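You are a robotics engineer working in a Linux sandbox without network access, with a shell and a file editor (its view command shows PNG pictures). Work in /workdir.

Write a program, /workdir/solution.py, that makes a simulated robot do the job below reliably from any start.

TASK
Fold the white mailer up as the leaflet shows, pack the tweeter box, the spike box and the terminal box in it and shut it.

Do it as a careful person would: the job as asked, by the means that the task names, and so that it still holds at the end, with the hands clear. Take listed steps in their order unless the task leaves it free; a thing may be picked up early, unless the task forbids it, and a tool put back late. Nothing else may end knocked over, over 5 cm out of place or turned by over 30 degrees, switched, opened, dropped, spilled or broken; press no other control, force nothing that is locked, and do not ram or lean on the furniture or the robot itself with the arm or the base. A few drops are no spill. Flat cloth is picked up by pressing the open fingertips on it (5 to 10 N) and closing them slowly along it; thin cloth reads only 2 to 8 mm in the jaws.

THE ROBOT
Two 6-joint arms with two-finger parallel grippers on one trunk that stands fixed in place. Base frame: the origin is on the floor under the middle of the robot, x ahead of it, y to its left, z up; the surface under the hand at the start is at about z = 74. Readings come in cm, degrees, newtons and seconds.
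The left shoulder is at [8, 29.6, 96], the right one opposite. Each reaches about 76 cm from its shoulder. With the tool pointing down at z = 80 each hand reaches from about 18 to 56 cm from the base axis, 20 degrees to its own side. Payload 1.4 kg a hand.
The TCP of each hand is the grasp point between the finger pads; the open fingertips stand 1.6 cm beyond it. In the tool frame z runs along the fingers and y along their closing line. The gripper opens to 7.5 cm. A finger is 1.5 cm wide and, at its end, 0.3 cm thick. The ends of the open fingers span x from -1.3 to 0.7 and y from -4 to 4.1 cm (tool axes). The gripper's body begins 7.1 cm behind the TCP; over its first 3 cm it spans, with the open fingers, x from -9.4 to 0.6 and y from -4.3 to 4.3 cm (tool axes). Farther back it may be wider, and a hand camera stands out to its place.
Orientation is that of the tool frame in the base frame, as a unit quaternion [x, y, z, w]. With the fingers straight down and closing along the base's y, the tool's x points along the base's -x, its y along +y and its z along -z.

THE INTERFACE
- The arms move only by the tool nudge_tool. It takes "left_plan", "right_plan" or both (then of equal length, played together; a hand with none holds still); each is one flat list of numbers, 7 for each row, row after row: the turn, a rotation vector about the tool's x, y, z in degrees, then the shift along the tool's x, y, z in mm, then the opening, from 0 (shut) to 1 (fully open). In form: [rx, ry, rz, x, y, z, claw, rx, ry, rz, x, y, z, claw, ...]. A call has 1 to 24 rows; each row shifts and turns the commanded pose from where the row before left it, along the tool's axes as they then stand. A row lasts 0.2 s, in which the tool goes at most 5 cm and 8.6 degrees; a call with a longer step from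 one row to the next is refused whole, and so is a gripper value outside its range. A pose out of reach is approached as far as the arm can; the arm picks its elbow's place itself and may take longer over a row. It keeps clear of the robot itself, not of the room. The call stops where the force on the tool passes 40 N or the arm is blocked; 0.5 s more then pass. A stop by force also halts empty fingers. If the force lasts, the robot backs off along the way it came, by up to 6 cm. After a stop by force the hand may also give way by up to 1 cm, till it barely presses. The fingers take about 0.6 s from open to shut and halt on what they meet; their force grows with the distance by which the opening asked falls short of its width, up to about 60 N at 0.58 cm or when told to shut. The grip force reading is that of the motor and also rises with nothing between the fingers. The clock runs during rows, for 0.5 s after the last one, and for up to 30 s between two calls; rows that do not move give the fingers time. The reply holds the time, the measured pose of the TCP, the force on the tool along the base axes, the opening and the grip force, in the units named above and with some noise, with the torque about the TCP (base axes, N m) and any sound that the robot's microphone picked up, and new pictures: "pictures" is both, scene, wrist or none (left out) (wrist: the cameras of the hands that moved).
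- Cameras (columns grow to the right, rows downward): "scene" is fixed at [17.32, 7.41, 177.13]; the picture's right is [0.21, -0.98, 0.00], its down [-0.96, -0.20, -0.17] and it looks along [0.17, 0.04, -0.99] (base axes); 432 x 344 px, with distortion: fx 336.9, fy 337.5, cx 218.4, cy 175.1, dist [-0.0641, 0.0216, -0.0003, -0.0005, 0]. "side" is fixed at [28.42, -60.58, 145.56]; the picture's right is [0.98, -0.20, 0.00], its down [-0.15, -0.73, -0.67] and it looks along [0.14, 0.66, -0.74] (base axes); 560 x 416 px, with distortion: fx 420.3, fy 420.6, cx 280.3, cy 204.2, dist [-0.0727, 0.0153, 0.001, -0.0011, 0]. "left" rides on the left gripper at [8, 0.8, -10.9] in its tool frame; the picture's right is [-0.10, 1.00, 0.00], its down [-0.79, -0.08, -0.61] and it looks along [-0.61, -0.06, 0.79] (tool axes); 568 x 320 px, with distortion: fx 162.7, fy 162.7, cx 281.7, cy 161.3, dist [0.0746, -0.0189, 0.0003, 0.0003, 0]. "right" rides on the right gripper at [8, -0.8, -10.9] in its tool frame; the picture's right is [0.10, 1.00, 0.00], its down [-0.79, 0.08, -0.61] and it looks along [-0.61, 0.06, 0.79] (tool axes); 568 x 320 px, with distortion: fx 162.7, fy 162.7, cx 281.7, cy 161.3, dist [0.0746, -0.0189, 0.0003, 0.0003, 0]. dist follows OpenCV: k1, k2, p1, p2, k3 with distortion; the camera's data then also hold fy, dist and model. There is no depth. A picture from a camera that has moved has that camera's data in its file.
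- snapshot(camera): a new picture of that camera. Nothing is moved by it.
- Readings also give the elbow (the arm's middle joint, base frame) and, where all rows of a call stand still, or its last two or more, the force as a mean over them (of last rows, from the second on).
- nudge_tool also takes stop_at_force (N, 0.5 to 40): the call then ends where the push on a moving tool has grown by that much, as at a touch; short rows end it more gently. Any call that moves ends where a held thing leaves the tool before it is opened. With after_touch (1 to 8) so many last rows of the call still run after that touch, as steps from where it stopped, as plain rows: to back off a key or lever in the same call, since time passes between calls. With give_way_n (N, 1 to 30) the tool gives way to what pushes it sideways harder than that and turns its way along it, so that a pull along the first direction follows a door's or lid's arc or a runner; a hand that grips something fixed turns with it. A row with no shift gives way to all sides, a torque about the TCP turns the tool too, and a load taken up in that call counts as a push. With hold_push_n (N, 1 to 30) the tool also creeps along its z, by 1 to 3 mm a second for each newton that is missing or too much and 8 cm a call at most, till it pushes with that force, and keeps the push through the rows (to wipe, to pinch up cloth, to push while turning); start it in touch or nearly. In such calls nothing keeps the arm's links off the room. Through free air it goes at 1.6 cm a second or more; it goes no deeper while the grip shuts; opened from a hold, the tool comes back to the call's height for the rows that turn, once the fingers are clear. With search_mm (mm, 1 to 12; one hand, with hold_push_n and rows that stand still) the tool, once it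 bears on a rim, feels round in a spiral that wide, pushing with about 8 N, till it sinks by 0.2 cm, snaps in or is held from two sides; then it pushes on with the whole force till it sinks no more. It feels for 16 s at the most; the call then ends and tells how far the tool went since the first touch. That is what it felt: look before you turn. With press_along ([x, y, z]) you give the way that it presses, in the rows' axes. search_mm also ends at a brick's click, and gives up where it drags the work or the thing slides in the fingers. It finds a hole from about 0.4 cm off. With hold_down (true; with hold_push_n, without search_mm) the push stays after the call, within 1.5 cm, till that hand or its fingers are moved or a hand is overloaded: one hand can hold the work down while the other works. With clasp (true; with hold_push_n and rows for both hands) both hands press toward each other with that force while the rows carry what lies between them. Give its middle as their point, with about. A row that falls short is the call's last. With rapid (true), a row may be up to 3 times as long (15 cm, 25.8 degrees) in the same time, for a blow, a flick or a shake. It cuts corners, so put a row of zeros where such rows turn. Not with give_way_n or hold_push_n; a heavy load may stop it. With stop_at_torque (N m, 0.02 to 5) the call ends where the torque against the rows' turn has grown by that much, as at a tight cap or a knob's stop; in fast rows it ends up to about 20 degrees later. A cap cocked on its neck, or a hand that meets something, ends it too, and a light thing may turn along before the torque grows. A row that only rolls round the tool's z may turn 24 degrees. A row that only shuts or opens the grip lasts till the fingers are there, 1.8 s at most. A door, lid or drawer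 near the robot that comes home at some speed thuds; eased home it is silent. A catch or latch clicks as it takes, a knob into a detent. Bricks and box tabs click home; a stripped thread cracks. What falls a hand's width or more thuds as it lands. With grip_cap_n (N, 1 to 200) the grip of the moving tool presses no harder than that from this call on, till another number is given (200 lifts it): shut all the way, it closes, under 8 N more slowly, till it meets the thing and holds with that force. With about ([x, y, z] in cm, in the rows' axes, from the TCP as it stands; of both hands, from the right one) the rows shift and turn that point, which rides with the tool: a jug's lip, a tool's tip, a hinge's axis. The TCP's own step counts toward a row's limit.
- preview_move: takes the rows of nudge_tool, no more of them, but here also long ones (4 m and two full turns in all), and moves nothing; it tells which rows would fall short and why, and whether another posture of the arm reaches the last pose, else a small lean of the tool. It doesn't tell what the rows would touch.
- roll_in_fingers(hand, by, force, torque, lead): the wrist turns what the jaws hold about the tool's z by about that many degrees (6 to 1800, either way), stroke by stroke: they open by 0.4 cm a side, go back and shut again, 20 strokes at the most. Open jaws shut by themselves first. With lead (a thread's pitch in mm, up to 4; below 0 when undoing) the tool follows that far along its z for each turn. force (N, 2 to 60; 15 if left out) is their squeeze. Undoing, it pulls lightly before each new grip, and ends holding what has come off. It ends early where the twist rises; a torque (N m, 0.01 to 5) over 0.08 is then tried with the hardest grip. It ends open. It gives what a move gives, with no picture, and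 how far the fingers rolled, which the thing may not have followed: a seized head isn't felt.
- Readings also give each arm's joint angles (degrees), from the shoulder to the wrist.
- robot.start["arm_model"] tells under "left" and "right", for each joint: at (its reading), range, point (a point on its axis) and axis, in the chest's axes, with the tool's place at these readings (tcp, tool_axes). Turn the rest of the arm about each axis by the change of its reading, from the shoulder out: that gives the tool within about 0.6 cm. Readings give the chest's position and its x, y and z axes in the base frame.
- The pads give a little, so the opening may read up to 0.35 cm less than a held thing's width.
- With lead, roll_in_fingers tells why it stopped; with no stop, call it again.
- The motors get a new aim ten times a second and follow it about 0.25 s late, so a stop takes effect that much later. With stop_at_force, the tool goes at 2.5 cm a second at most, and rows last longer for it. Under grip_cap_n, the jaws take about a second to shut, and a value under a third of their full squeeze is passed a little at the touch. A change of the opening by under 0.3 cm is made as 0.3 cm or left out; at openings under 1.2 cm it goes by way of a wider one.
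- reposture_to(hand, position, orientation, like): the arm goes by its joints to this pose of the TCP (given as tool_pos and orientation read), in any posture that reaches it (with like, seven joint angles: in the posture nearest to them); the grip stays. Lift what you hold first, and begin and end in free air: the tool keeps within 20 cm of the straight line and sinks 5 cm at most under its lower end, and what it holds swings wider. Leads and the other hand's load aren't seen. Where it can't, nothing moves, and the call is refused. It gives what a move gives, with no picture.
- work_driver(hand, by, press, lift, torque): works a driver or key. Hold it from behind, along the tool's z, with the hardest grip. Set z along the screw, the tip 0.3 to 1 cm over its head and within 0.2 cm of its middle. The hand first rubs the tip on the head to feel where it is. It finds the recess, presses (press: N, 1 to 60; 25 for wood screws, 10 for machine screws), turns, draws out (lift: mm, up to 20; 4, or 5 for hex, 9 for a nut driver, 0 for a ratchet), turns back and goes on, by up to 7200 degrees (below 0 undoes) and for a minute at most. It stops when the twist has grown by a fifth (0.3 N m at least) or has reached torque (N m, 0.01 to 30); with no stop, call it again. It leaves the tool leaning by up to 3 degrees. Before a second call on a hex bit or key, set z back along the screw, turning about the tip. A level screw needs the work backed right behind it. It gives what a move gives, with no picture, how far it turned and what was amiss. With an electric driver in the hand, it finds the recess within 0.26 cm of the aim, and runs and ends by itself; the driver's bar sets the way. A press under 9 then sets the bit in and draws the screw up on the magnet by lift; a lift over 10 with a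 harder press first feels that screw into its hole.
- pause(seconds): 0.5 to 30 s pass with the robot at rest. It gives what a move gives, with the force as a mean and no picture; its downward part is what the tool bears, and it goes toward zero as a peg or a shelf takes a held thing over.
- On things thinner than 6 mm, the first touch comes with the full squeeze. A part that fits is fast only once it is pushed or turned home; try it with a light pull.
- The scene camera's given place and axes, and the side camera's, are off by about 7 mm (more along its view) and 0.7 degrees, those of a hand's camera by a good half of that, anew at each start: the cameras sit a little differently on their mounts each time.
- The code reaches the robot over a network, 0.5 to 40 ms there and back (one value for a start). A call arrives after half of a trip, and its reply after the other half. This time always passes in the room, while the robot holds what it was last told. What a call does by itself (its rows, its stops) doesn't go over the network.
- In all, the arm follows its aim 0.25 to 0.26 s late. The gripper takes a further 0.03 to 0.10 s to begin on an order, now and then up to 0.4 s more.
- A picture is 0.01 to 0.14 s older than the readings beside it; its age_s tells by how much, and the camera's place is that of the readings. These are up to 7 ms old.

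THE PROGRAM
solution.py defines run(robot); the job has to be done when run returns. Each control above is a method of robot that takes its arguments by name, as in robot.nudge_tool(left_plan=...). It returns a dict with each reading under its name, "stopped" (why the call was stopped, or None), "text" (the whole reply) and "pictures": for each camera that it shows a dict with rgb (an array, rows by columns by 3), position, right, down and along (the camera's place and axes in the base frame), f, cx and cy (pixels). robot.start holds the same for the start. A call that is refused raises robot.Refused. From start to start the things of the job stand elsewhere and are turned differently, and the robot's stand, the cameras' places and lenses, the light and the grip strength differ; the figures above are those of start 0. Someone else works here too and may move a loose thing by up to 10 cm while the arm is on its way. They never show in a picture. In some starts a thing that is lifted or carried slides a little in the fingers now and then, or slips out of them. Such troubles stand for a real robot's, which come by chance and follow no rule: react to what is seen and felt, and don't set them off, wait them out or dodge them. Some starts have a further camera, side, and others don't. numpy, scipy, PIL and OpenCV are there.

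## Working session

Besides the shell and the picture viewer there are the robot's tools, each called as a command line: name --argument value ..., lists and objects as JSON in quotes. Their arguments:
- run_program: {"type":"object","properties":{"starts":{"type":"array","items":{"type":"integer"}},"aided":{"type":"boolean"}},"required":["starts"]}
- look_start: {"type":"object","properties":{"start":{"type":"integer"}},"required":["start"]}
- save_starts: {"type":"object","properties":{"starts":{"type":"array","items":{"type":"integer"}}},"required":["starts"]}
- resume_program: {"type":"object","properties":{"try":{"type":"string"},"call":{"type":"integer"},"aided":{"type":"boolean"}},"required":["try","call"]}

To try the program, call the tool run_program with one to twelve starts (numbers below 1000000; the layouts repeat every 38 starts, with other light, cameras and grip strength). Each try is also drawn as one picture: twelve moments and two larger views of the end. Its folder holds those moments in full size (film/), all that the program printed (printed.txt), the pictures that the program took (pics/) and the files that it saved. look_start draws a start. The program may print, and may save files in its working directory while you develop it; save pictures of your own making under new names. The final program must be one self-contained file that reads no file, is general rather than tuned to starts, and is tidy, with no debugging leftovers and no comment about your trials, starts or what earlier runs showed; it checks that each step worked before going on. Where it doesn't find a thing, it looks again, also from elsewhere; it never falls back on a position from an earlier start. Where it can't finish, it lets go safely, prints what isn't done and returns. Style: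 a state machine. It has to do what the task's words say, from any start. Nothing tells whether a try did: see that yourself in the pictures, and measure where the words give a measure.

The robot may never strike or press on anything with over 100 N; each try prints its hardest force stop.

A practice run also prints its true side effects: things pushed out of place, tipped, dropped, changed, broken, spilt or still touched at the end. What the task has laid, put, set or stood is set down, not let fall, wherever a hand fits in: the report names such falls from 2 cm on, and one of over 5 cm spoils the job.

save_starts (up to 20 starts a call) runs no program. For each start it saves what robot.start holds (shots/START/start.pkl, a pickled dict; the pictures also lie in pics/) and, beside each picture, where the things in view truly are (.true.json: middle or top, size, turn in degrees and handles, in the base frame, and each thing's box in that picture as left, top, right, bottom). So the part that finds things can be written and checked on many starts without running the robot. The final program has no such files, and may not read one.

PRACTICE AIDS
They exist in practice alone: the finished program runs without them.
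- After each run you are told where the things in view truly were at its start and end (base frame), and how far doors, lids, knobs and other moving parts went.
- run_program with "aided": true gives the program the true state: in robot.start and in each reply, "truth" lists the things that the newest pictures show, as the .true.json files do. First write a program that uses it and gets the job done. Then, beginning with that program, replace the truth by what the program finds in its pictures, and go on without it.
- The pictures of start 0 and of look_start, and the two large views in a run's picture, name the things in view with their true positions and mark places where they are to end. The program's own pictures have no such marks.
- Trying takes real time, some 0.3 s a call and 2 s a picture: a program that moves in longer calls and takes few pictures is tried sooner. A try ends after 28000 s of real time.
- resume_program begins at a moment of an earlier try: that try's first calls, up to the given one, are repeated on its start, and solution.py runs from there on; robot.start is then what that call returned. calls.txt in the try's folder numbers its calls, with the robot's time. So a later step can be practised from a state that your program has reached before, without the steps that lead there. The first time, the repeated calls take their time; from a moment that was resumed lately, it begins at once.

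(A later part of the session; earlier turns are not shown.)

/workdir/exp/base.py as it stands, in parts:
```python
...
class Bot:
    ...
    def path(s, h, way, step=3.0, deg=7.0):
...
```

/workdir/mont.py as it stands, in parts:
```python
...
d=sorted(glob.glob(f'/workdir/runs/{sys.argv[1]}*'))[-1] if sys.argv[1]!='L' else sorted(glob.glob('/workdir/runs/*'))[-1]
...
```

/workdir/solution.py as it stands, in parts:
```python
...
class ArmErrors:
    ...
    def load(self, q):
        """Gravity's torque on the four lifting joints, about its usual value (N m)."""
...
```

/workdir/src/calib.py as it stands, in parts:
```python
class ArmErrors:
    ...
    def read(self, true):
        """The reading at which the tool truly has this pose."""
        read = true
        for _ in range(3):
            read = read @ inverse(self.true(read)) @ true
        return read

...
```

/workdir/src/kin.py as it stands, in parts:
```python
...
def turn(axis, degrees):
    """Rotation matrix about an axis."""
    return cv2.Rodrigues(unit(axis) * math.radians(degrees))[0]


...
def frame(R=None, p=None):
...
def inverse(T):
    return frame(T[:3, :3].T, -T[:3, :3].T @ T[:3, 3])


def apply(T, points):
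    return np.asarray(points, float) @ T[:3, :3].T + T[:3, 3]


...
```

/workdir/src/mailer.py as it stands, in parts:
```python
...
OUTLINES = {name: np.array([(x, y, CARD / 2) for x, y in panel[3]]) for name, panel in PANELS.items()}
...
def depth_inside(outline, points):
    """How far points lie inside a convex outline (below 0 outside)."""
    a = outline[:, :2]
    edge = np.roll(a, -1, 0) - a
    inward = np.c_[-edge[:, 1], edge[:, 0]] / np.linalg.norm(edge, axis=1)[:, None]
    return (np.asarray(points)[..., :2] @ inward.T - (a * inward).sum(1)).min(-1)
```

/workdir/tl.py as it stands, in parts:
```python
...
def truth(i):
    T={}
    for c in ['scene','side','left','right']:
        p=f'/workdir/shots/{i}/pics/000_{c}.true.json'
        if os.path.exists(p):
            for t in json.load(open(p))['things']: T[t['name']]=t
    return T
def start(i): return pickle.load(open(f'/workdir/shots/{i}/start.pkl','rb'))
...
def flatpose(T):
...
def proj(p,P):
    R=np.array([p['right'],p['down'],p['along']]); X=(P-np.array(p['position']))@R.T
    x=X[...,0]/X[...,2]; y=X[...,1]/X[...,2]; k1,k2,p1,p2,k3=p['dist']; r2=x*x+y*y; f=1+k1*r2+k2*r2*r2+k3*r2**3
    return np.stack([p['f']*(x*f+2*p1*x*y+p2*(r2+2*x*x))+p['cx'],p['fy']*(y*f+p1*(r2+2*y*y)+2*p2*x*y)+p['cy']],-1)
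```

```bash
cd /workdir; cat mont.py tmp/rect.py; ls runs | tail -30; ls runs/077*/ runs/077*/pics | head -60; python3 -c "
import tl,json
T=tl.truth(28)
for n,t in T.items(): print(json.dumps(t)[:330])
s=tl.start(28); print(s.keys()); print({k:(v if k!='rgb' else v.shape) for k,v in s['pictures']['left'].items()})
"
```

```text
"""mont.py RUN cam x0,y0,x1,y1|all scale cols [first:last]"""
import sys,glob,cv2,numpy as np,os
d=sorted(glob.glob(f'/workdir/runs/{sys.argv[1]}*'))[-1] if sys.argv[1]!='L' else sorted(glob.glob('/workdir/runs/*'))[-1]
fs=sorted(f for c in sys.argv[2].split(',') for f in (glob.glob(f'{d}/pics/*_{c}.png') if c!='film' else glob.glob(f'{d}/film/*.png')))
if len(sys.argv)>6:
    a=sys.argv[6]; fs=eval(f'fs[{a}]') if ':' in a else [fs[int(k)] for k in a.split(',')]
sc=float(sys.argv[4]);cols=int(sys.argv[5]);ims=[]
for f in fs:
    im=cv2.imread(f)
    if 'left.' in f or 'right.' in f: im=im[::-1,::-1]
    if sys.argv[3]!='all': x0,y0,x1,y1=map(int,sys.argv[3].split(',')); im=im[y0:y1,x0:x1]
    im=cv2.resize(im,None,fx=sc,fy=sc,interpolation=cv2.INTER_CUBIC); cv2.putText(im,os.path.basename(f)[:-4],(3,14),0,.45,(0,0,255),1); ims.append(im)
H=max(i.shape[0] for i in ims);W=max(i.shape[1] for i in ims)
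ims=[np.pad(i,((0,H-i.shape[0]),(0,W-i.shape[1]),(0,0))) for i in ims]
while len(ims)%cols: ims.append(ims[0]*0)
o=np.vstack([np.hstack(ims[k:k+cols]) for k in range(0,len(ims),cols)]); cv2.imwrite('/workdir/tmp/a.png',o); print(d,len(fs),o.shape)
import sys; sys.path.insert(0,'/workdir')
import tl,numpy as np,cv2
S=2.2; ims=[]
for i in map(int,sys.argv[1:]):
    p=tl.start(i)['pictures']['scene']
    v,u=np.meshgrid(np.arange(95,0,-1/S),np.arange(85,-85,-1/S),indexing='ij')
    q=tl.proj(p,np.stack([v,u,0*u+74],-1)).astype(np.float32)
    im=cv2.remap(np.ascontiguousarray(p['rgb'][...,::-1]),q[...,0],q[...,1],cv2.INTER_LINEAR)
    for x in (20,40,60,80):
        cv2.line(im,(0,int((95-x)*S)),(im.shape[1],int((95-x)*S)),(0,255,255),1); cv2.putText(im,str(x),(0,int((95-x)*S)),0,.35,(0,0,255))
    for y in (-60,-30,0,30,60): cv2.line(im,(int((85-y)*S),0),(int((85-y)*S),im.shape[0]),(255,255,0),1)
    for n,c in (('tweeter box',(255,0,0)),('spike box',(0,0,255)),('terminal box',(0,255,0))):
        t=tl.truth(i).get(n)
        if t: cv2.circle(im,(int((85-t['centre'][1])*S),int((95-t['centre'][0])*S)),10,c,1)
    cv2.putText(im,str(i),(20,16),0,.6,(0,0,255),2); ims.append(im)
while len(ims)%5: ims.append(ims[0]*0)
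cv2.imwrite('/workdir/tmp/a.png',np.vstack([np.hstack(ims[k:k+5]) for k in range(0,len(ims),5)]))
048_start28
049_start28
050_start28
051_start28
052_start28
053_start28
054_start28
055_start28
056_start28
057_start28
058_start28
059_start28
060_start28
061_start28
062_start28
063_start28
064_start28
065_start28
066_start28
067_start28
068_start28
069_start28
070_start28
071_start28
072_start28
073_start28
074_start28
075_start28
076_start28
077_start28
runs/077_start28/:
calls.txt
film
film.png
log.pkl
pics
printed.txt
solution.py

runs/077_start28/pics:
308_right.json
308_right.png
309_scene.json
309_scene.png
311_scene.json
311_scene.png
313_right.json
313_right.png
325_right.json
325_right.png
327_scene.json
327_scene.png
329_left.json
329_left.png
342_left.json
342_left.png
345_scene.json
345_scene.png
350_side.json
350_side.png
352_side.json
352_side.png
354_side.json
354_side.png
356_side.json
356_side.png
359_side.json
359_side.png
360_scene.json
360_scene.png
371_left.json
371_left.png
373_scene.json
373_scene.png
383_right.json
383_right.png
386_scene.json
386_scene.png
392_side.json
392_side.png
396_right.json
396_right.png
398_side.json
398_side.png
400_side.json
400_side.png
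402_side.json
402_side.png
405_scene.json
405_scene.png
{"name": "white mailer", "centre": [35.5, 1.8, 74.1], "size": [20.6, 11.8, 0.3], "yaw": -90.0, "tilt": 0, "foot_top_z": [74.0, 74.3], "box": [487, 96, 598, 159]}
{"name": "tweeter box", "centre": [50.2, 34.7, 74.9], "size": [5.6, 5.6, 1.8], "yaw": 11.0, "tilt": 0, "foot_top_z": [74.0, 75.8], "box": [588, 189, 597, 204]}
{"name": "white mailer inside", "top": [35.9, 1.8, 74.3], "size": [16.2, 9.1], "yaw": -90.0}
{"name": "spike box", "centre": [58.6, -23.6, 74.8], "size": [7.5, 4.0, 1.6], "yaw": 80.0, "tilt": 0, "foot_top_z": [74.0, 75.6], "box": [368, 189, 399, 207]}
{"name": "terminal box", "centre": [41.7, -29.9, 74.8], "size": [7.0, 4.5, 1.6], "yaw": 43.0, "tilt": 0, "foot_top_z": [74.0, 75.6], "box": [369, 128, 406, 163]}
{"name": "white mailer left outer wall", "centre": [35.4, 15.8, 74.1], "moves": "turns", "axis": [1.0, 0.0, 0.0], "pivot": [35.4, 12.1, 74.1], "now": -0.0, "shut_open": [90.0, 0.0], "box": [574, 135, 598, 161]}
{"name": "white mailer left front ear", "centre": [26.0, 14.4, 74.1], "handles": [[26.4, 16.5, 74.1]], "moves": "turns", "axis": [1.0, 0.0, 0.0], "pivot": [25.8, 11.8, 74.1], "now": -0.0, "shut_open": [90.0, 0.0]}
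{"name": "white mailer left wall top", "centre": [35.4, 19.8, 74.1], "moves": "turns", "axis": [1.0, 0.0, 0.0], "pivot": [35.4, 19.4, 74.1], "now": 0.0, "shut_open": [90.0, 0.0]}
{"name": "red lead", "centre": [36.4, -63.0, 74.3], "corners": [[28.4, -61.0, 74.2], [28.0, -64.7, 74.2], [46.2, -65.4, 74.7], [46.2, -60.6, 74.7]], "top_z": 74.7, "box": [215, 55, 251, 153]}
{"name": "white mailer front wall", "centre": [25.9, 1.8, 74.1], "moves": "turns", "axis": [0.0, 1.0, 0.0], "pivot": [29.6, 1.8, 74.1], "now": -0.0, "shut_open": [90.0, 0.0], "box": [541, 47, 595, 105]}
{"name": "white mailer left back ear", "centre": [44.8, 14.5, 74.1], "handles": [[44.4, 16.5, 74.1]], "moves": "turns", "axis": [1.0, 0.0, 0.0], "pivot": [45.1, 11.8, 74.1], "now": 0.0, "shut_open": [90.0, 0.0], "box": [545, 159, 588, 182]}
{"name": "white mailer left inner wall", "centre": [35.4, 23.7, 74.1], "handles": [[35.4, 26.6, 74.1]], "moves": "turns", "axis": [1.0, 0.0, 0.0], "pivot": [35.4, 20.1, 74.1], "now": 0.0, "shut_open": [90.0, 0.0]}
{"name": "white mailer back wall", "centre": [45.0, 1.8, 74.1], "moves": "turns", "axis": [0.0, -1.0, 0.0], "pivot": [41.4, 1.8, 74.1], "now": -0.0, "shut_open": [90.0, 0.0], "box": [461, 151, 573, 182]}
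{"name": "red plug", "centre": [48.8, -65.4, 74.7], "size": [1.4, 1.4, 5.7], "yaw": -90.0, "tilt": 90, "foot_top_z": [73.9, 75.4]}
{"name": "white mailer right front ear", "centre": [26.1, -10.9, 74.1], "handles": [[26.5, -12.9, 74.1]], "moves": "turns", "axis": [-1.0, 0.0, 0.0], "pivot": [25.9, -8.2, 74.1], "now": -0.0, "shut_open": [90.0, 0.0], "box": [516, 48, 582, 97]}
dict_keys(['stopped', 'text', 'time_s', 'left_tool_pos', 'left_orientation', 'left_force', 'left_torque', 'left_opening', 'left_grasp_force', 'left_joint angles', 'left_elbow', 'right_tool_pos', 'right_orientation', 'right_force', 'right_torque', 'right_opening', 'right_grasp_force', 'right_joint angles', 'right_elbow', 'chest position', 'chest axes', 'pictures', 'arm_model'])
{'position': array([ 23.72,  10.91, 106.14]), 'right': array([ 0.0996,  0.995 , -0.0098]), 'down': array([ 0.7832, -0.0723,  0.6175]), 'along': array([ 0.6137, -0.0692, -0.7865]), 'f': 162.7, 'cx': 281.7, 'cy': 161.3, 'fy': 162.7, 'dist': array([ 0.0746, -0.0189,  0.0003,  0.0003,  0.    ]), 'model': 'radial', 'age_s': 0.121, 'rgb': (320, 568, 3)}
```

View /workdir/start0/pics/000_scene.png

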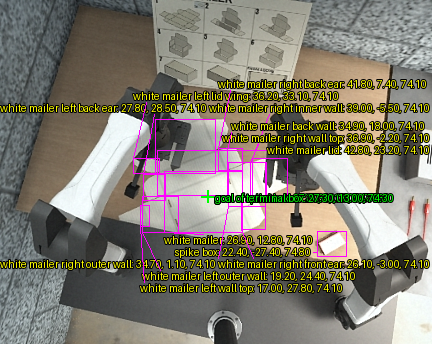

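```bash
cd /workdir; cat > tmp/raw.py <<'E'
import sys; sys.path.insert(0,'/workdir')
import tl,numpy as np,cv2
cam=sys.argv[1]; ims=[]
for i in map(int,sys.argv[3:]):
    im=tl.start(i)['pictures'][cam]['rgb'][...,::-1].copy(); cv2.putText(im,str(i),(5,20),0,.7,(0,0,255),2); ims.append(im)
n=int(sys.argv[2])
H=max(i.shape[0] for i in ims);W=max(i.shape[1] for i in ims)
ims=[np.pad(i,((0,H-i.shape[0]),(0,W-i.shape[1]),(0,0))) for i in ims]
while len(ims)%n: ims.append(ims[0]*0)
cv2.imwrite('/workdir/tmp/a.png',np.vstack([np.hstack(ims[k:k+n]) for k in range(0,len(ims),n)]))
E
python3 tmp/raw.py scene 4 0 1 2 3 5 8 12 17 23 30 31 36; python3 -c "
import tl,numpy as np
for i in range(38):
    s=tl.start(i);T=tl.truth(i);p=s['pictures']['scene'];x,y,a=tl.flatpose(T);q=s['pictures']['side']
    print(i,p['rgb'].shape[:2],np.round(p['position']).astype(int),round(p['f']),'side',np.round(q['position']).astype(int),'M %.0f %.0f %.0f'%(x,y,np.degrees(a)),[(*np.round(T[n]['centre'][:2]).astype(int).tolist(),int(T[n]['yaw'])) if n in T else None for n in('tweeter box','spike box','terminal box')])
"
```

```text
0 (344, 432) [ 17   7 177] 337 side [ 28 -61 146] M 27 13 -57 [(38, 43, -129), (22, -27, 129), (49, -9, -101)]
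1 (344, 432) [  9 -22 216] 431 side [ 60 -70 157] M 36 -2 -86 [(47, 43, 3), (58, -23, -118), (33, -36, 98)]
2 (344, 432) [ 14 -13 179] 262 side [  5 -88 180] M 30 -2 -64 [(20, 25, 29), (49, -33, 45), (29, -31, -102)]
3 (344, 432) [ 28 -24 177] 360 side [ 77  57 161] M 39 15 -106 [(28, 42, 126), (37, -21, 128), (55, -14, 136)]
4 (344, 432) [  4   1 178] 332 side [-31 -71 221] M 30 17 -65 [(23, 47, 83), (35, -18, -5), (23, -18, 125)]
5 (344, 432) [ 24 -17 173] 359 side [ 72  53 158] M 39 8 -120 [(53, 38, 130), (28, -18, -36), (48, -29, -24)]
6 (344, 432) [ 14 -33 207] 402 side [ 77 -72 134] M 48 3 -144 [(55, 42, -30), (27, -28, 19), (49, -36, -52)]
7 (344, 432) [ 21 -13 181] 367 side [ 71  38 166] M 31 6 -103 [(30, 35, -170), (30, -35, 53), (44, -20, 127)]
8 (344, 432) [ 19 -23 168] 358 side [ 63 -77 172] M 31 13 -109 [(47, 32, 55), (30, -28, 5), (40, -11, -29)]
9 (344, 432) [ 11 -10 172] 314 side [ 58 -99 149] M 36 3 -39 [(31, 29, -1), (21, -17, -139), (36, -22, -149)]
10 (344, 432) [ 11  -7 178] 307 side [ 77 -57 142] M 31 12 -53 [(31, 41, -165), (46, -29, -173), (30, -16, 153)]
11 (344, 432) [ 15 -14 175] 400 side [ 61  56 157] M 28 11 -55 [(40, 40, 118), (31, -30, 115), (53, -21, -131)]
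12 (344, 432) [ 34  -3 187] 262 side [ 32 -75 162] M 44 -9 -97 [(40, 30, -109), (54, -44, 16), (41, -47, -104)]
13 (344, 432) [-13 -19 211] 431 side [  63 -117  156] M 37 -13 -25 [(26, 20, 8), (39, -39, 129), (53, -38, -115)]
14 (344, 432) [ 29 -27 178] 411 side [ 32 -79 136] M 42 2 -70 [(34, 32, -23), (46, -31, 64), (65, -27, 140)]
15 (344, 432) [ 21   1 182] 301 side [ -2 -65 136] M 33 17 -148 [(22, 40, 135), (30, -25, -4), (23, -13, -76)]
16 (344, 432) [  5 -12 179] 420 side [ -2 -88 180] M 39 -10 19 [(28, 28, -34), (24, -36, 51), (36, -34, 71)]
17 (344, 432) [ 46 -17 219] 419 side [ 18  56 160] M 33 2 -78 [(45, 38, 63), (46, -16, -76), (49, -29, -127)]
18 (344, 432) [  7 -38 181] 312 side [ 58 -83 153] M 26 -10 -88 [(38, 36, 179), (47, -28, 13), (41, -36, 15)]
19 (344, 432) [ 24  25 176] 295 side [  10 -105  167] M 38 -13 -70 [(30, 23, 128), (37, -37, -83), (39, -48, -96)]
20 (344, 432) [ 20 -22 184] 362 side [ 71 -82 140] M 43 3 -96 [(39, 44, -133), (55, -19, -92), (65, -34, 180)]
21 (344, 432) [ -2  -8 213] 431 side [ 21 -57 149] M 27 14 -122 [(34, 54, -172), (24, -19, -10), (52, -22, -167)]
22 (344, 432) [  2 -24 215] 431 side [ 70 -62 152] M 33 -0 -83 [(29, 45, -101), (30, -32, 34), (48, -27, 146)]
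23 (344, 432) [  6  -8 223] 418 side [-20 -34 155] M 51 17 42 [(42, 53, 56), (51, -19, 72), (63, -6, -98)]
24 (344, 432) [  4 -33 211] 431 side [  8  57 165] M 29 11 -94 [(24, 39, -47), (40, -29, -136), (53, -22, 88)]
25 (344, 432) [ 70 -10 180] 349 side [ 15 -66 159] M 29 -4 -102 [(32, 35, 160), (30, -37, 110), (57, -39, 147)]
26 (344, 432) [ 16 -13 185] 304 side [-44 -76 221] M 27 10 -94 [(25, 43, -5), (33, -31, -93), (36, -17, 94)]
27 (344, 432) [ 72   5 171] 374 side [  6 -66 136] M 30 6 -99 [(42, 37, -43), (31, -33, -104), (40, -21, 5)]
28 (344, 432) [ 17 -31 178] 318 side [ 47 -79 151] M 35 2 -90 [(50, 35, 11), (59, -24, 80), (42, -30, 43)]
29 (344, 432) [ 14 -19 179] 340 side [ 34 -74 140] M 36 11 -60 [(51, 41, -130), (42, -21, -147), (29, -29, -124)]
30 (344, 432) [ 62 -25 178] 319 side [ -12 -128  187] M 41 -1 -81 [(61, 22, -71), (72, -34, -118), (61, -31, -124)]
31 (344, 432) [ 10 -32 206] 431 side [ 77 -39 155] M 28 4 -106 [(29, 37, -47), (45, -23, -129), (60, -20, -107)]
32 (344, 432) [  5  16 185] 414 side [ 56 -79 145] M 39 1 -132 [(50, 32, -29), (38, -29, -127), (24, -42, 110)]
33 (344, 432) [ 22 -15 179] 379 side [ 32 -69 141] M 40 7 -111 [(28, 41, -69), (36, -23, -70), (45, -22, -100)]
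34 (344, 432) [ 39 -31 178] 320 side [  3 -70 135] M 45 -4 -113 [(42, 24, 70), (57, -36, -53), (46, -34, 25)]
35 (344, 432) [  4 -20 215] 393 side [ 70 -54 159] M 30 2 -98 [(36, 40, 35), (21, -27, 122), (33, -39, -33)]
36 (344, 432) [ 44 -20 219] 384 side [ 13 -71 151] M 33 1 -125 [(40, 32, -81), (24, -31, -56), (59, -39, -37)]
37 (344, 432) [ 11   4 212] 431 side [ 78 -41 156] M 35 8 -59 [(50, 45, -126), (43, -30, -66), (58, -12, -157)]
```

View /workdir/tmp/a.png

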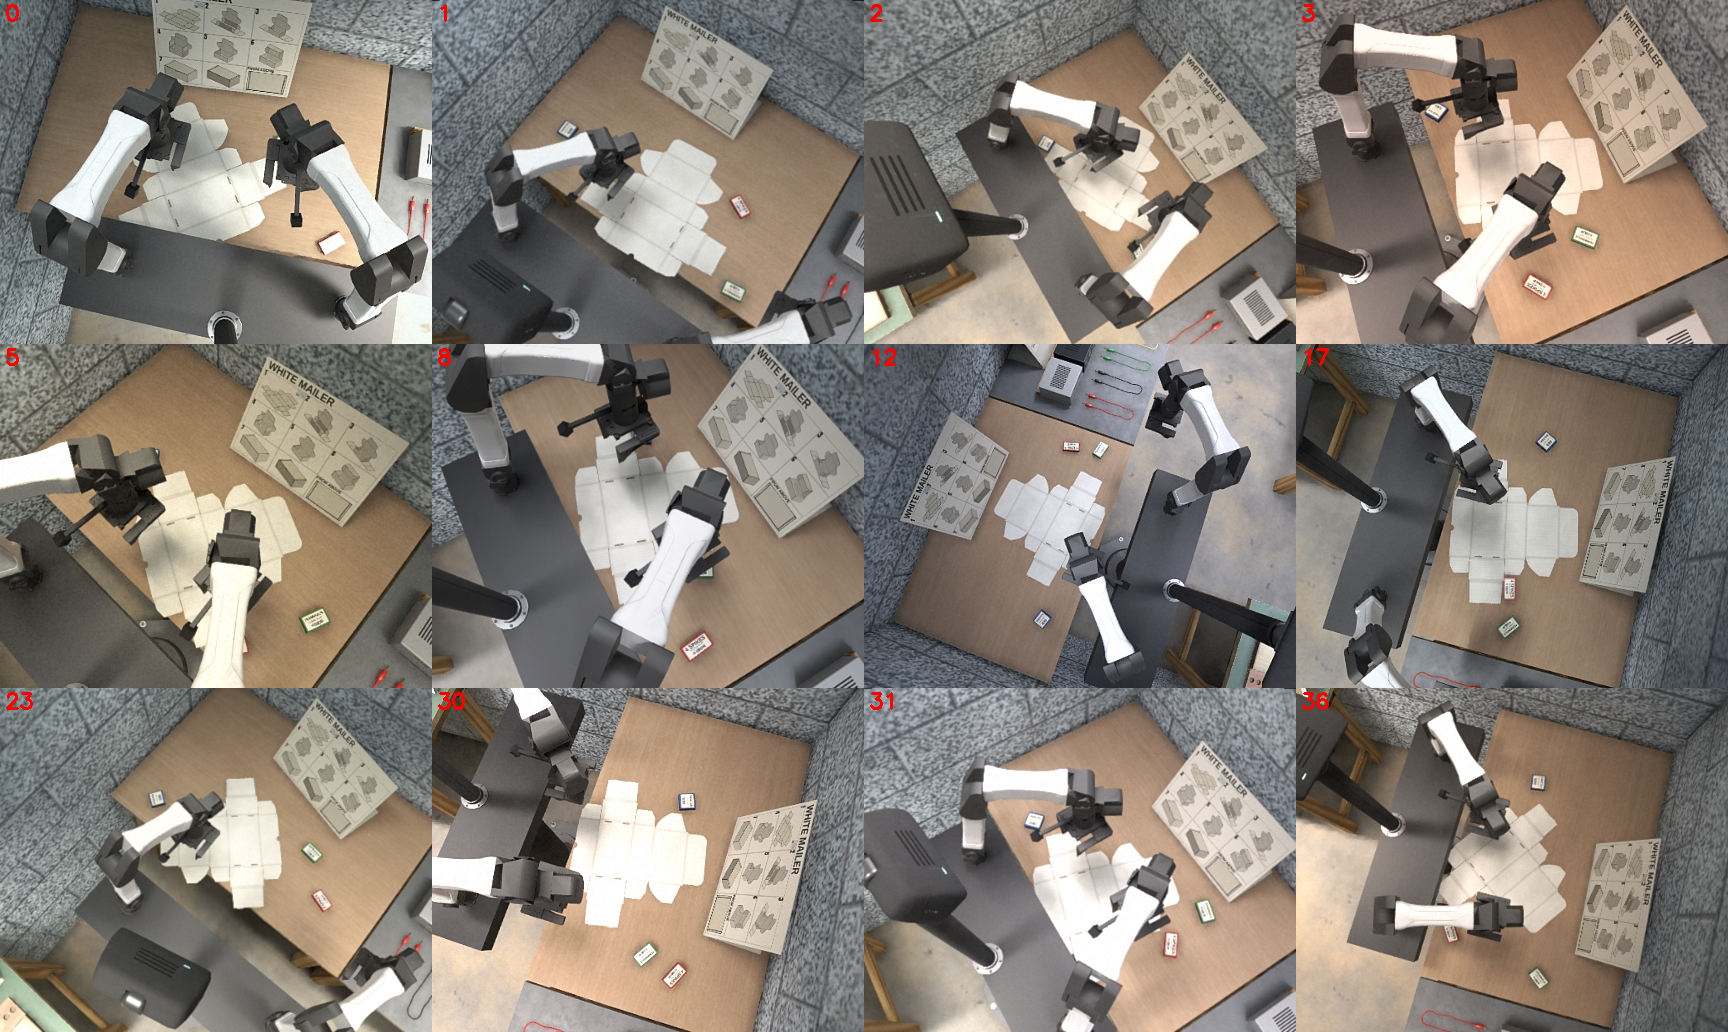

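```bash
cd /workdir; tail -45 runs/004_start28/solution.py; python3 -c "
import pickle,numpy as np
np.set_printoptions(precision=2,suppress=True,linewidth=170)
print(pickle.load(open('tmp/x28.pkl','rb')))
"; python3 tmp/raw.py side 3 0 4 15 18 21 23
```

```text
            a = {}
            for h in P:
                T = s.cmd[h]; rows = []
                for T1, g in P[h][i:i + 24]:
                    D = inverse(T) @ T1; rows += list(np.degrees(rotvec(D[:3, :3]))) + list(10 * D[:3, 3]) + [min(1, max(0, g))]; T = T1
                a[h + '_plan'] = [float(v) for v in rows]; s.cmd[h] = T; s.g[h] = g
            if pics and i + 24 >= n: a['pictures'] = pics
            r = s.take(s.robot.nudge_tool(**a, **o))
            if r['stopped'] or 'hold_push_n' in o or 'give_way_n' in o:
                if r['stopped']: print('  stopped:', r['stopped'])
                for h in P: s.cmd[h] = s.pose(h)
                if r['stopped']: break
        for l in r['text'].split('\n'):
            if 'sound' in l or 'heard' in l: print('  >>', l)
        return r
    def snap(s, cam):
        r = s.take(s.robot.snapshot(camera=cam)); return r
    def keep(s, tag, r):
        s.log.append((tag, dict(s.r), r.get('pictures'), {h: s.cmd[h].copy() for h in HANDS}))
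        pickle.dump(s.log, open('log.pkl', 'wb'))
def run(robot):
    b = Bot(robot)
    rng = np.random.default_rng(1)
    park = {'left': tool([25, 48, 98], -Z, -X), 'right': tool([25, -48, 98], -Z, -X)}
    b.go(left=park['left'], right=park['right'], step=4)
    b.keep('scene', b.snap('scene')); b.keep('side', b.snap('side'))
    for h, sg in (('left', 1), ('right', -1)):
        n = 0
        while n < 14:
            p = np.array([rng.uniform(26, 48), sg * rng.uniform(-12, 24), rng.uniform(80, 92)])
            R = turn(Z, rng.uniform(-110, 110)) @ turn(Y, rng.uniform(-30, 40)) @ turn(X, rng.uniform(-25, 25))
            T = frame(R, [0, 0, 0]) @ tool([0, 0, 0], -Z, -X); T[:3, 3] = p
            cam = apply(T, [8, 0, -10.9]); al = T[:3, :3] @ np.array([-.61, 0, .79])
            hit = cam + al * (74 - cam[2]) / min(al[2], -.1)
            if np.linalg.norm(hit[:2] - [42, 2]) > 18 or cam[0] < 20: continue
            if min(b.kin[h].solve(t)[1] for t, g in b.path(h, [T])) < 3: continue
            if min(apply(t, [[-9.4, 4, -7], [-9.4, -4, -7], [0, 4, 2], [0, -4, 2], [9, 0, -10]])[:, 2].min() for t, g in b.path(h, [T])) < 77: continue
            r = b.go(**{h: [(T, n % 2), (T, n % 2, 2)]}, pics='wrist'); b.keep(h, r); n += 1
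            print(h, b.q(h), gap(T, b.pose(h)))
        T = tool([36, sg * 15, 92], -Z, -X)
        b.go(**{h: [T, park[h]]})
    b.go(left=(tool([40, 10, 85], -Z, -X), 0), right=(tool([40, -8, 88], [0, .5, -1], -Y), 1))
    b.keep('g1', b.snap('right')); b.keep('g1', b.snap('side'))
    b.go(left=(tool([40, 10, 85], -Z, Y), 0))
    b.keep('g2', b.snap('right'))
{'left': array([ 0.36, -0.2 ,  1.37,  2.42,  1.09, -1.9 ,  1.64, -0.54, -0.57, -0.22, -1.2 ,  0.05,  0.13,  0.31,  0.59,  0.11,  0.08, -0.18, -0.16, -0.11,  0.11,  0.29, -0.47]), 'right': array([ 0.32,  0.27,  0.81, -0.78,  0.86,  1.34, -0.11,  0.23,  0.09,  0.03, -1.05,  0.05,  0.12,  0.4 ,  0.7 ,  0.12,  0.15, -0.16, -0.12, -0.14,  0.35,  0.13,  0.08])}
```

View /workdir/tmp/a.png

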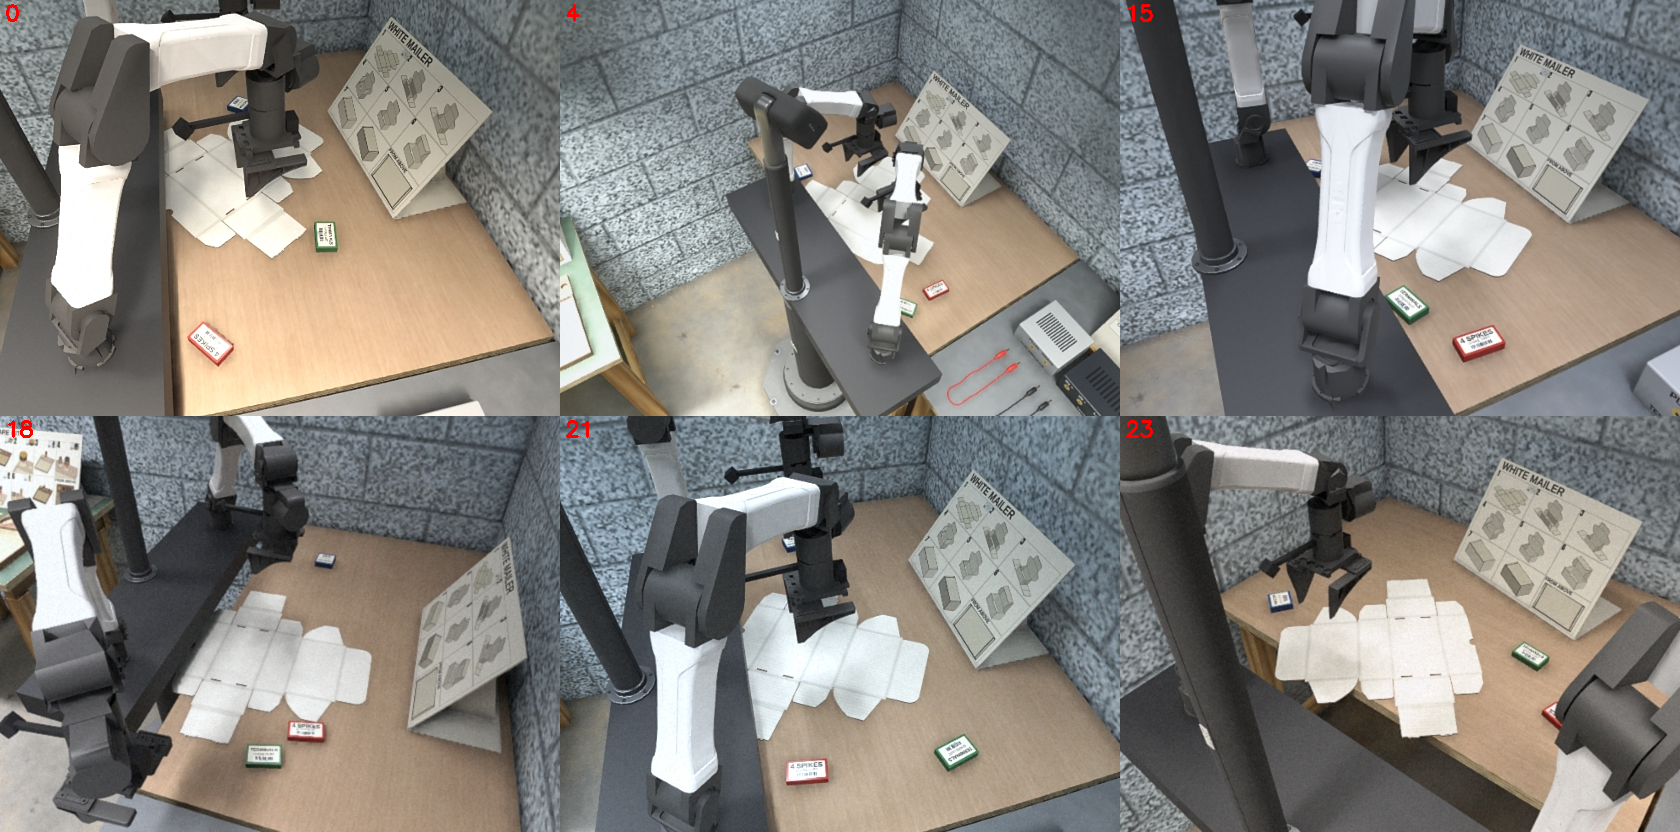

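```bash
cd /workdir; cat > tmp/col.py <<'E'
import sys; sys.path.insert(0,'/workdir')
import tl,numpy as np,cv2
ims=[]
for i in (4,26,30):
    p=tl.start(i)['pictures']['side']; S=2
    im=cv2.resize(p['rgb'][...,::-1].copy(),None,fx=S,fy=S,interpolation=cv2.INTER_CUBIC); im=cv2.convertScaleAbs(im,alpha=1.5)
    def pl(P,c): cv2.polylines(im,[((tl.proj(p,np.array(P,float))+.5)*S).astype(np.int32)],True,c,1)
    t=np.linspace(0,6.28,40)
    for z in (30,60,74): pl(np.c_[7*np.cos(t),7*np.sin(t),0*t+z],(0,0,255))
    for z in (86,89): pl([(14,-42,z),(14,42,z),(-12,42,z),(-12,-42,z)],(0,255,0))
    ims.append(im[200:830,200:800])
cv2.imwrite('/workdir/tmp/a.png',np.hstack(ims))
E
python3 tmp/col.py
```

```text
(no output)
```

View /workdir/tmp/a.png

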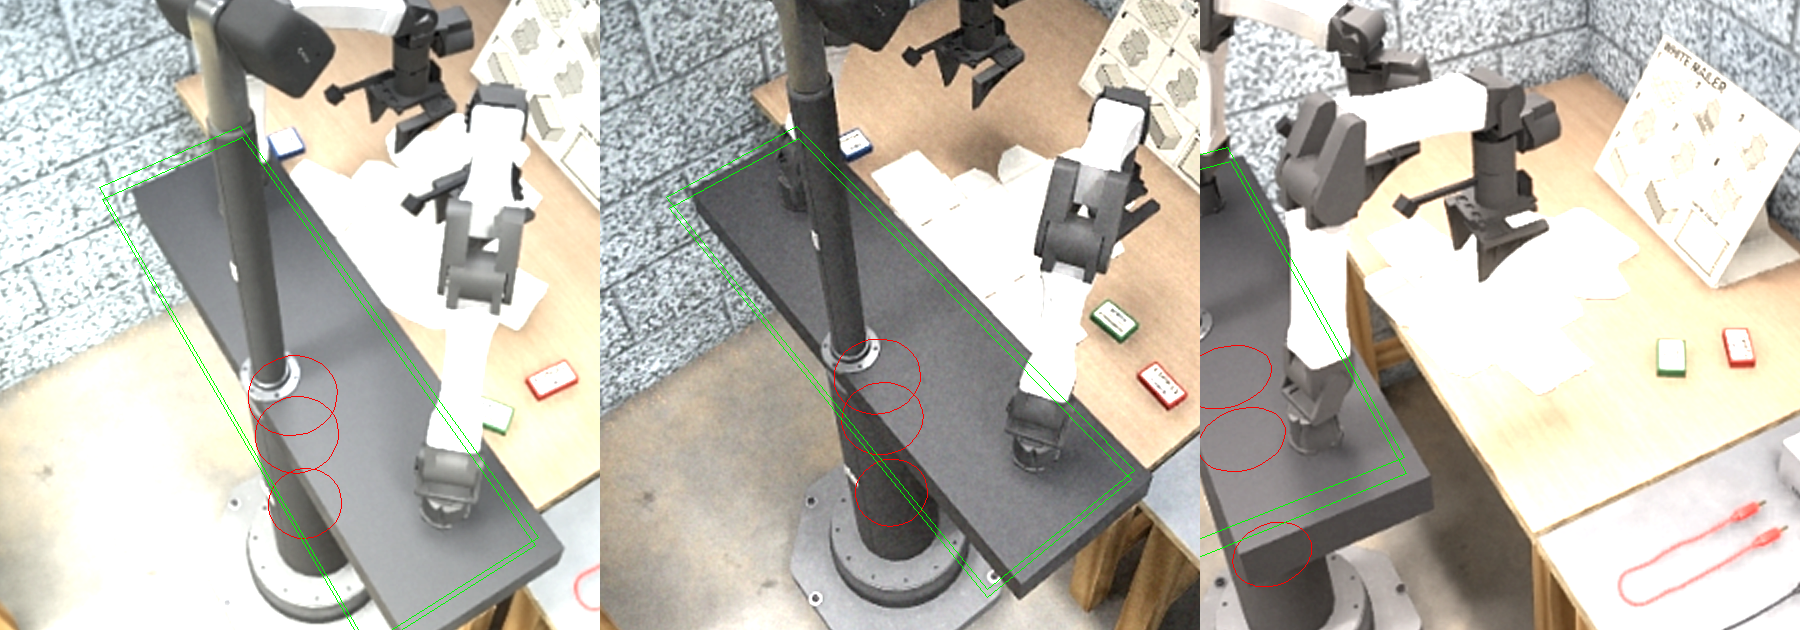

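```bash
cd /workdir; cat > tmp/st.py <<'E'
import sys; sys.path[:0]=['/workdir','/workdir/src']
import tl,numpy as np,cv2
exec(open('src/kin.py').read()+open('src/mailer.py').read())
np.set_printoptions(precision=2,suppress=True,linewidth=170)
models=set(); out={}
for i in range(38):
    s=tl.start(i); x,y,a=tl.flatpose(tl.truth(i)); M=frame(turn(Z,np.degrees(a)),[x,y,74.3])
    G=np.stack(np.meshgrid(np.arange(34,58,.5),np.arange(-38,38,.5),[74.]),-1).reshape(-1,3); d=np.max([depth_inside(o,apply(inverse(M),G)) for o in OUTLINES.values()],0)
    for c,p in s['pictures'].items():
        models.add((c,p.get('model'),p['rgb'].shape))
        q=tl.proj(p,G).round().astype(int); H,W=p['rgb'].shape[:2]; ok=(q[:,0]>=0)&(q[:,0]<W)&(q[:,1]>=0)&(q[:,1]<H)&((G-p['position'])@p['along']>5)
        if ok.sum()<1000: continue
        v=p['rgb'][q[ok,1],q[ok,0]].astype(float)+4; dd=d[ok]; br=v.max(1)>100
        f=np.c_[np.log(v[:,0]/v[:,2]),np.log(v[:,1]**2/v[:,0]/v[:,2]),v]
        if (br&(dd>2)).sum()<50 or (br&(dd<-3)).sum()<50: continue
        w=np.median(f[br&(dd<-3)],0); k=np.median(f[br&(dd>2)],0); out.setdefault(c,[]).append(np.r_[w[:2],k[:2],w[:2]-k[:2],w[2],k[2],w[4]/k[4]])
print(models)
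for c,v in out.items(): print(c,len(v)); print(np.percentile(v,[0,10,50,90,100],axis=0))
E
python3 tmp/st.py; cat tmp/bx.py; python3 mont.py 004 left all 1 3 0:6
```

```text
{('left', 'radial', (320, 568, 3)), ('scene', 'radial', (344, 432, 3)), ('right', 'radial', (320, 568, 3)), ('side', 'radial', (416, 560, 3))}
scene 38
[[ -0.    -0.05  -0.04  -0.04  -0.04  -0.03 141.   175.     0.48]
 [  0.08  -0.02   0.01  -0.01  -0.01  -0.01 147.7  188.45   0.52]
 [  0.38   0.02   0.07   0.02   0.3   -0.   170.75 216.5    0.61]
 [  0.46   0.06   0.16   0.06   0.31   0.01 206.15 241.     0.78]
 [  0.5    0.1    0.2    0.09   0.39   0.02 233.   259.     1.21]]
right 38
[[  0.24  -0.02  -0.05  -0.01   0.27  -0.01 119.   153.     0.49]
 [  0.27  -0.    -0.02   0.     0.29  -0.01 132.4  167.     0.52]
 [  0.37   0.03   0.05   0.03   0.31   0.   155.5  200.5    0.57]
 [  0.44   0.07   0.13   0.06   0.32   0.01 185.6  248.5    0.67]
 [  0.51   0.09   0.17   0.08   0.37   0.03 225.   259.     1.01]]
left 38
[[  0.17  -0.03  -0.12  -0.02   0.26  -0.02 123.   164.     0.48]
 [  0.27  -0.    -0.02   0.     0.29  -0.01 146.2  181.9    0.52]
 [  0.37   0.04   0.06   0.03   0.3    0.   176.5  226.     0.57]
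 [  0.48   0.06   0.17   0.06   0.31   0.01 194.3  245.     0.69]
 [  0.51   0.1    0.19   0.08   0.34   0.02 248.   258.     1.01]]
side 38
[[  0.04  -0.02  -0.05  -0.01  -0.05  -0.02 117.   179.     0.48]
 [  0.26   0.     0.     0.     0.27  -0.01 152.1  202.     0.51]
 [  0.35   0.03   0.05   0.03   0.3   -0.   175.   230.     0.58]
 [  0.44   0.07   0.14   0.06   0.33   0.01 198.5  256.     0.68]
 [  0.52   0.08   0.21   0.07   0.37   0.07 229.   259.     0.79]]
import sys; sys.path.insert(0,'/workdir'); sys.argv[0]='mock'
import tl, numpy as np, math
import solution as S
from solution import *
for i in range(38):
    st=tl.start(i); T=tl.truth(i); chest=frame(None,[0,0,96]); A={h:Arm(h,st,chest) for h in HANDS}
    m=T['white mailer']; s='%2d M(%3.0f,%3.0f,%4.0f)'%(i,*m['centre'][:2],m['yaw'])
    for n in ('tweeter box','spike box','terminal box'):
        if n not in T: s+=' | %-28s'%'--'; continue
        t=T[n]; c=np.array(t['centre']); yaw=t['yaw']+(90 if t['size'][0]<t['size'][1] else 0); best=[]
        for h in HANDS:
            r=np.linalg.norm((c-A[h].kin.points[0])[:2]); 
            if r>72: continue
            ok=None
            for lean in (20,30,10,40,50):
                for k in range(0,360,90 if n[1]=='w' else 180):
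                    al=turn(Z,yaw+k)@X; G=tip_at([c[0],c[1],74.6],aimed(leaning(al,lean),-al))
                    if min(A[h].margin(G),A[h].margin(shifted(G,z=5)))>4 and A[h].body_clearance(G)>.5: ok=ok or lean
            best.append('%s%2.0f:%s'%(h[0],r,ok or '--'))
        s+=' | %3.0f,%3.0f %-20s'%(*c[:2],' '.join(best))
    print(s)
/workdir/runs/004_start28 6 (640, 1704, 3)
```

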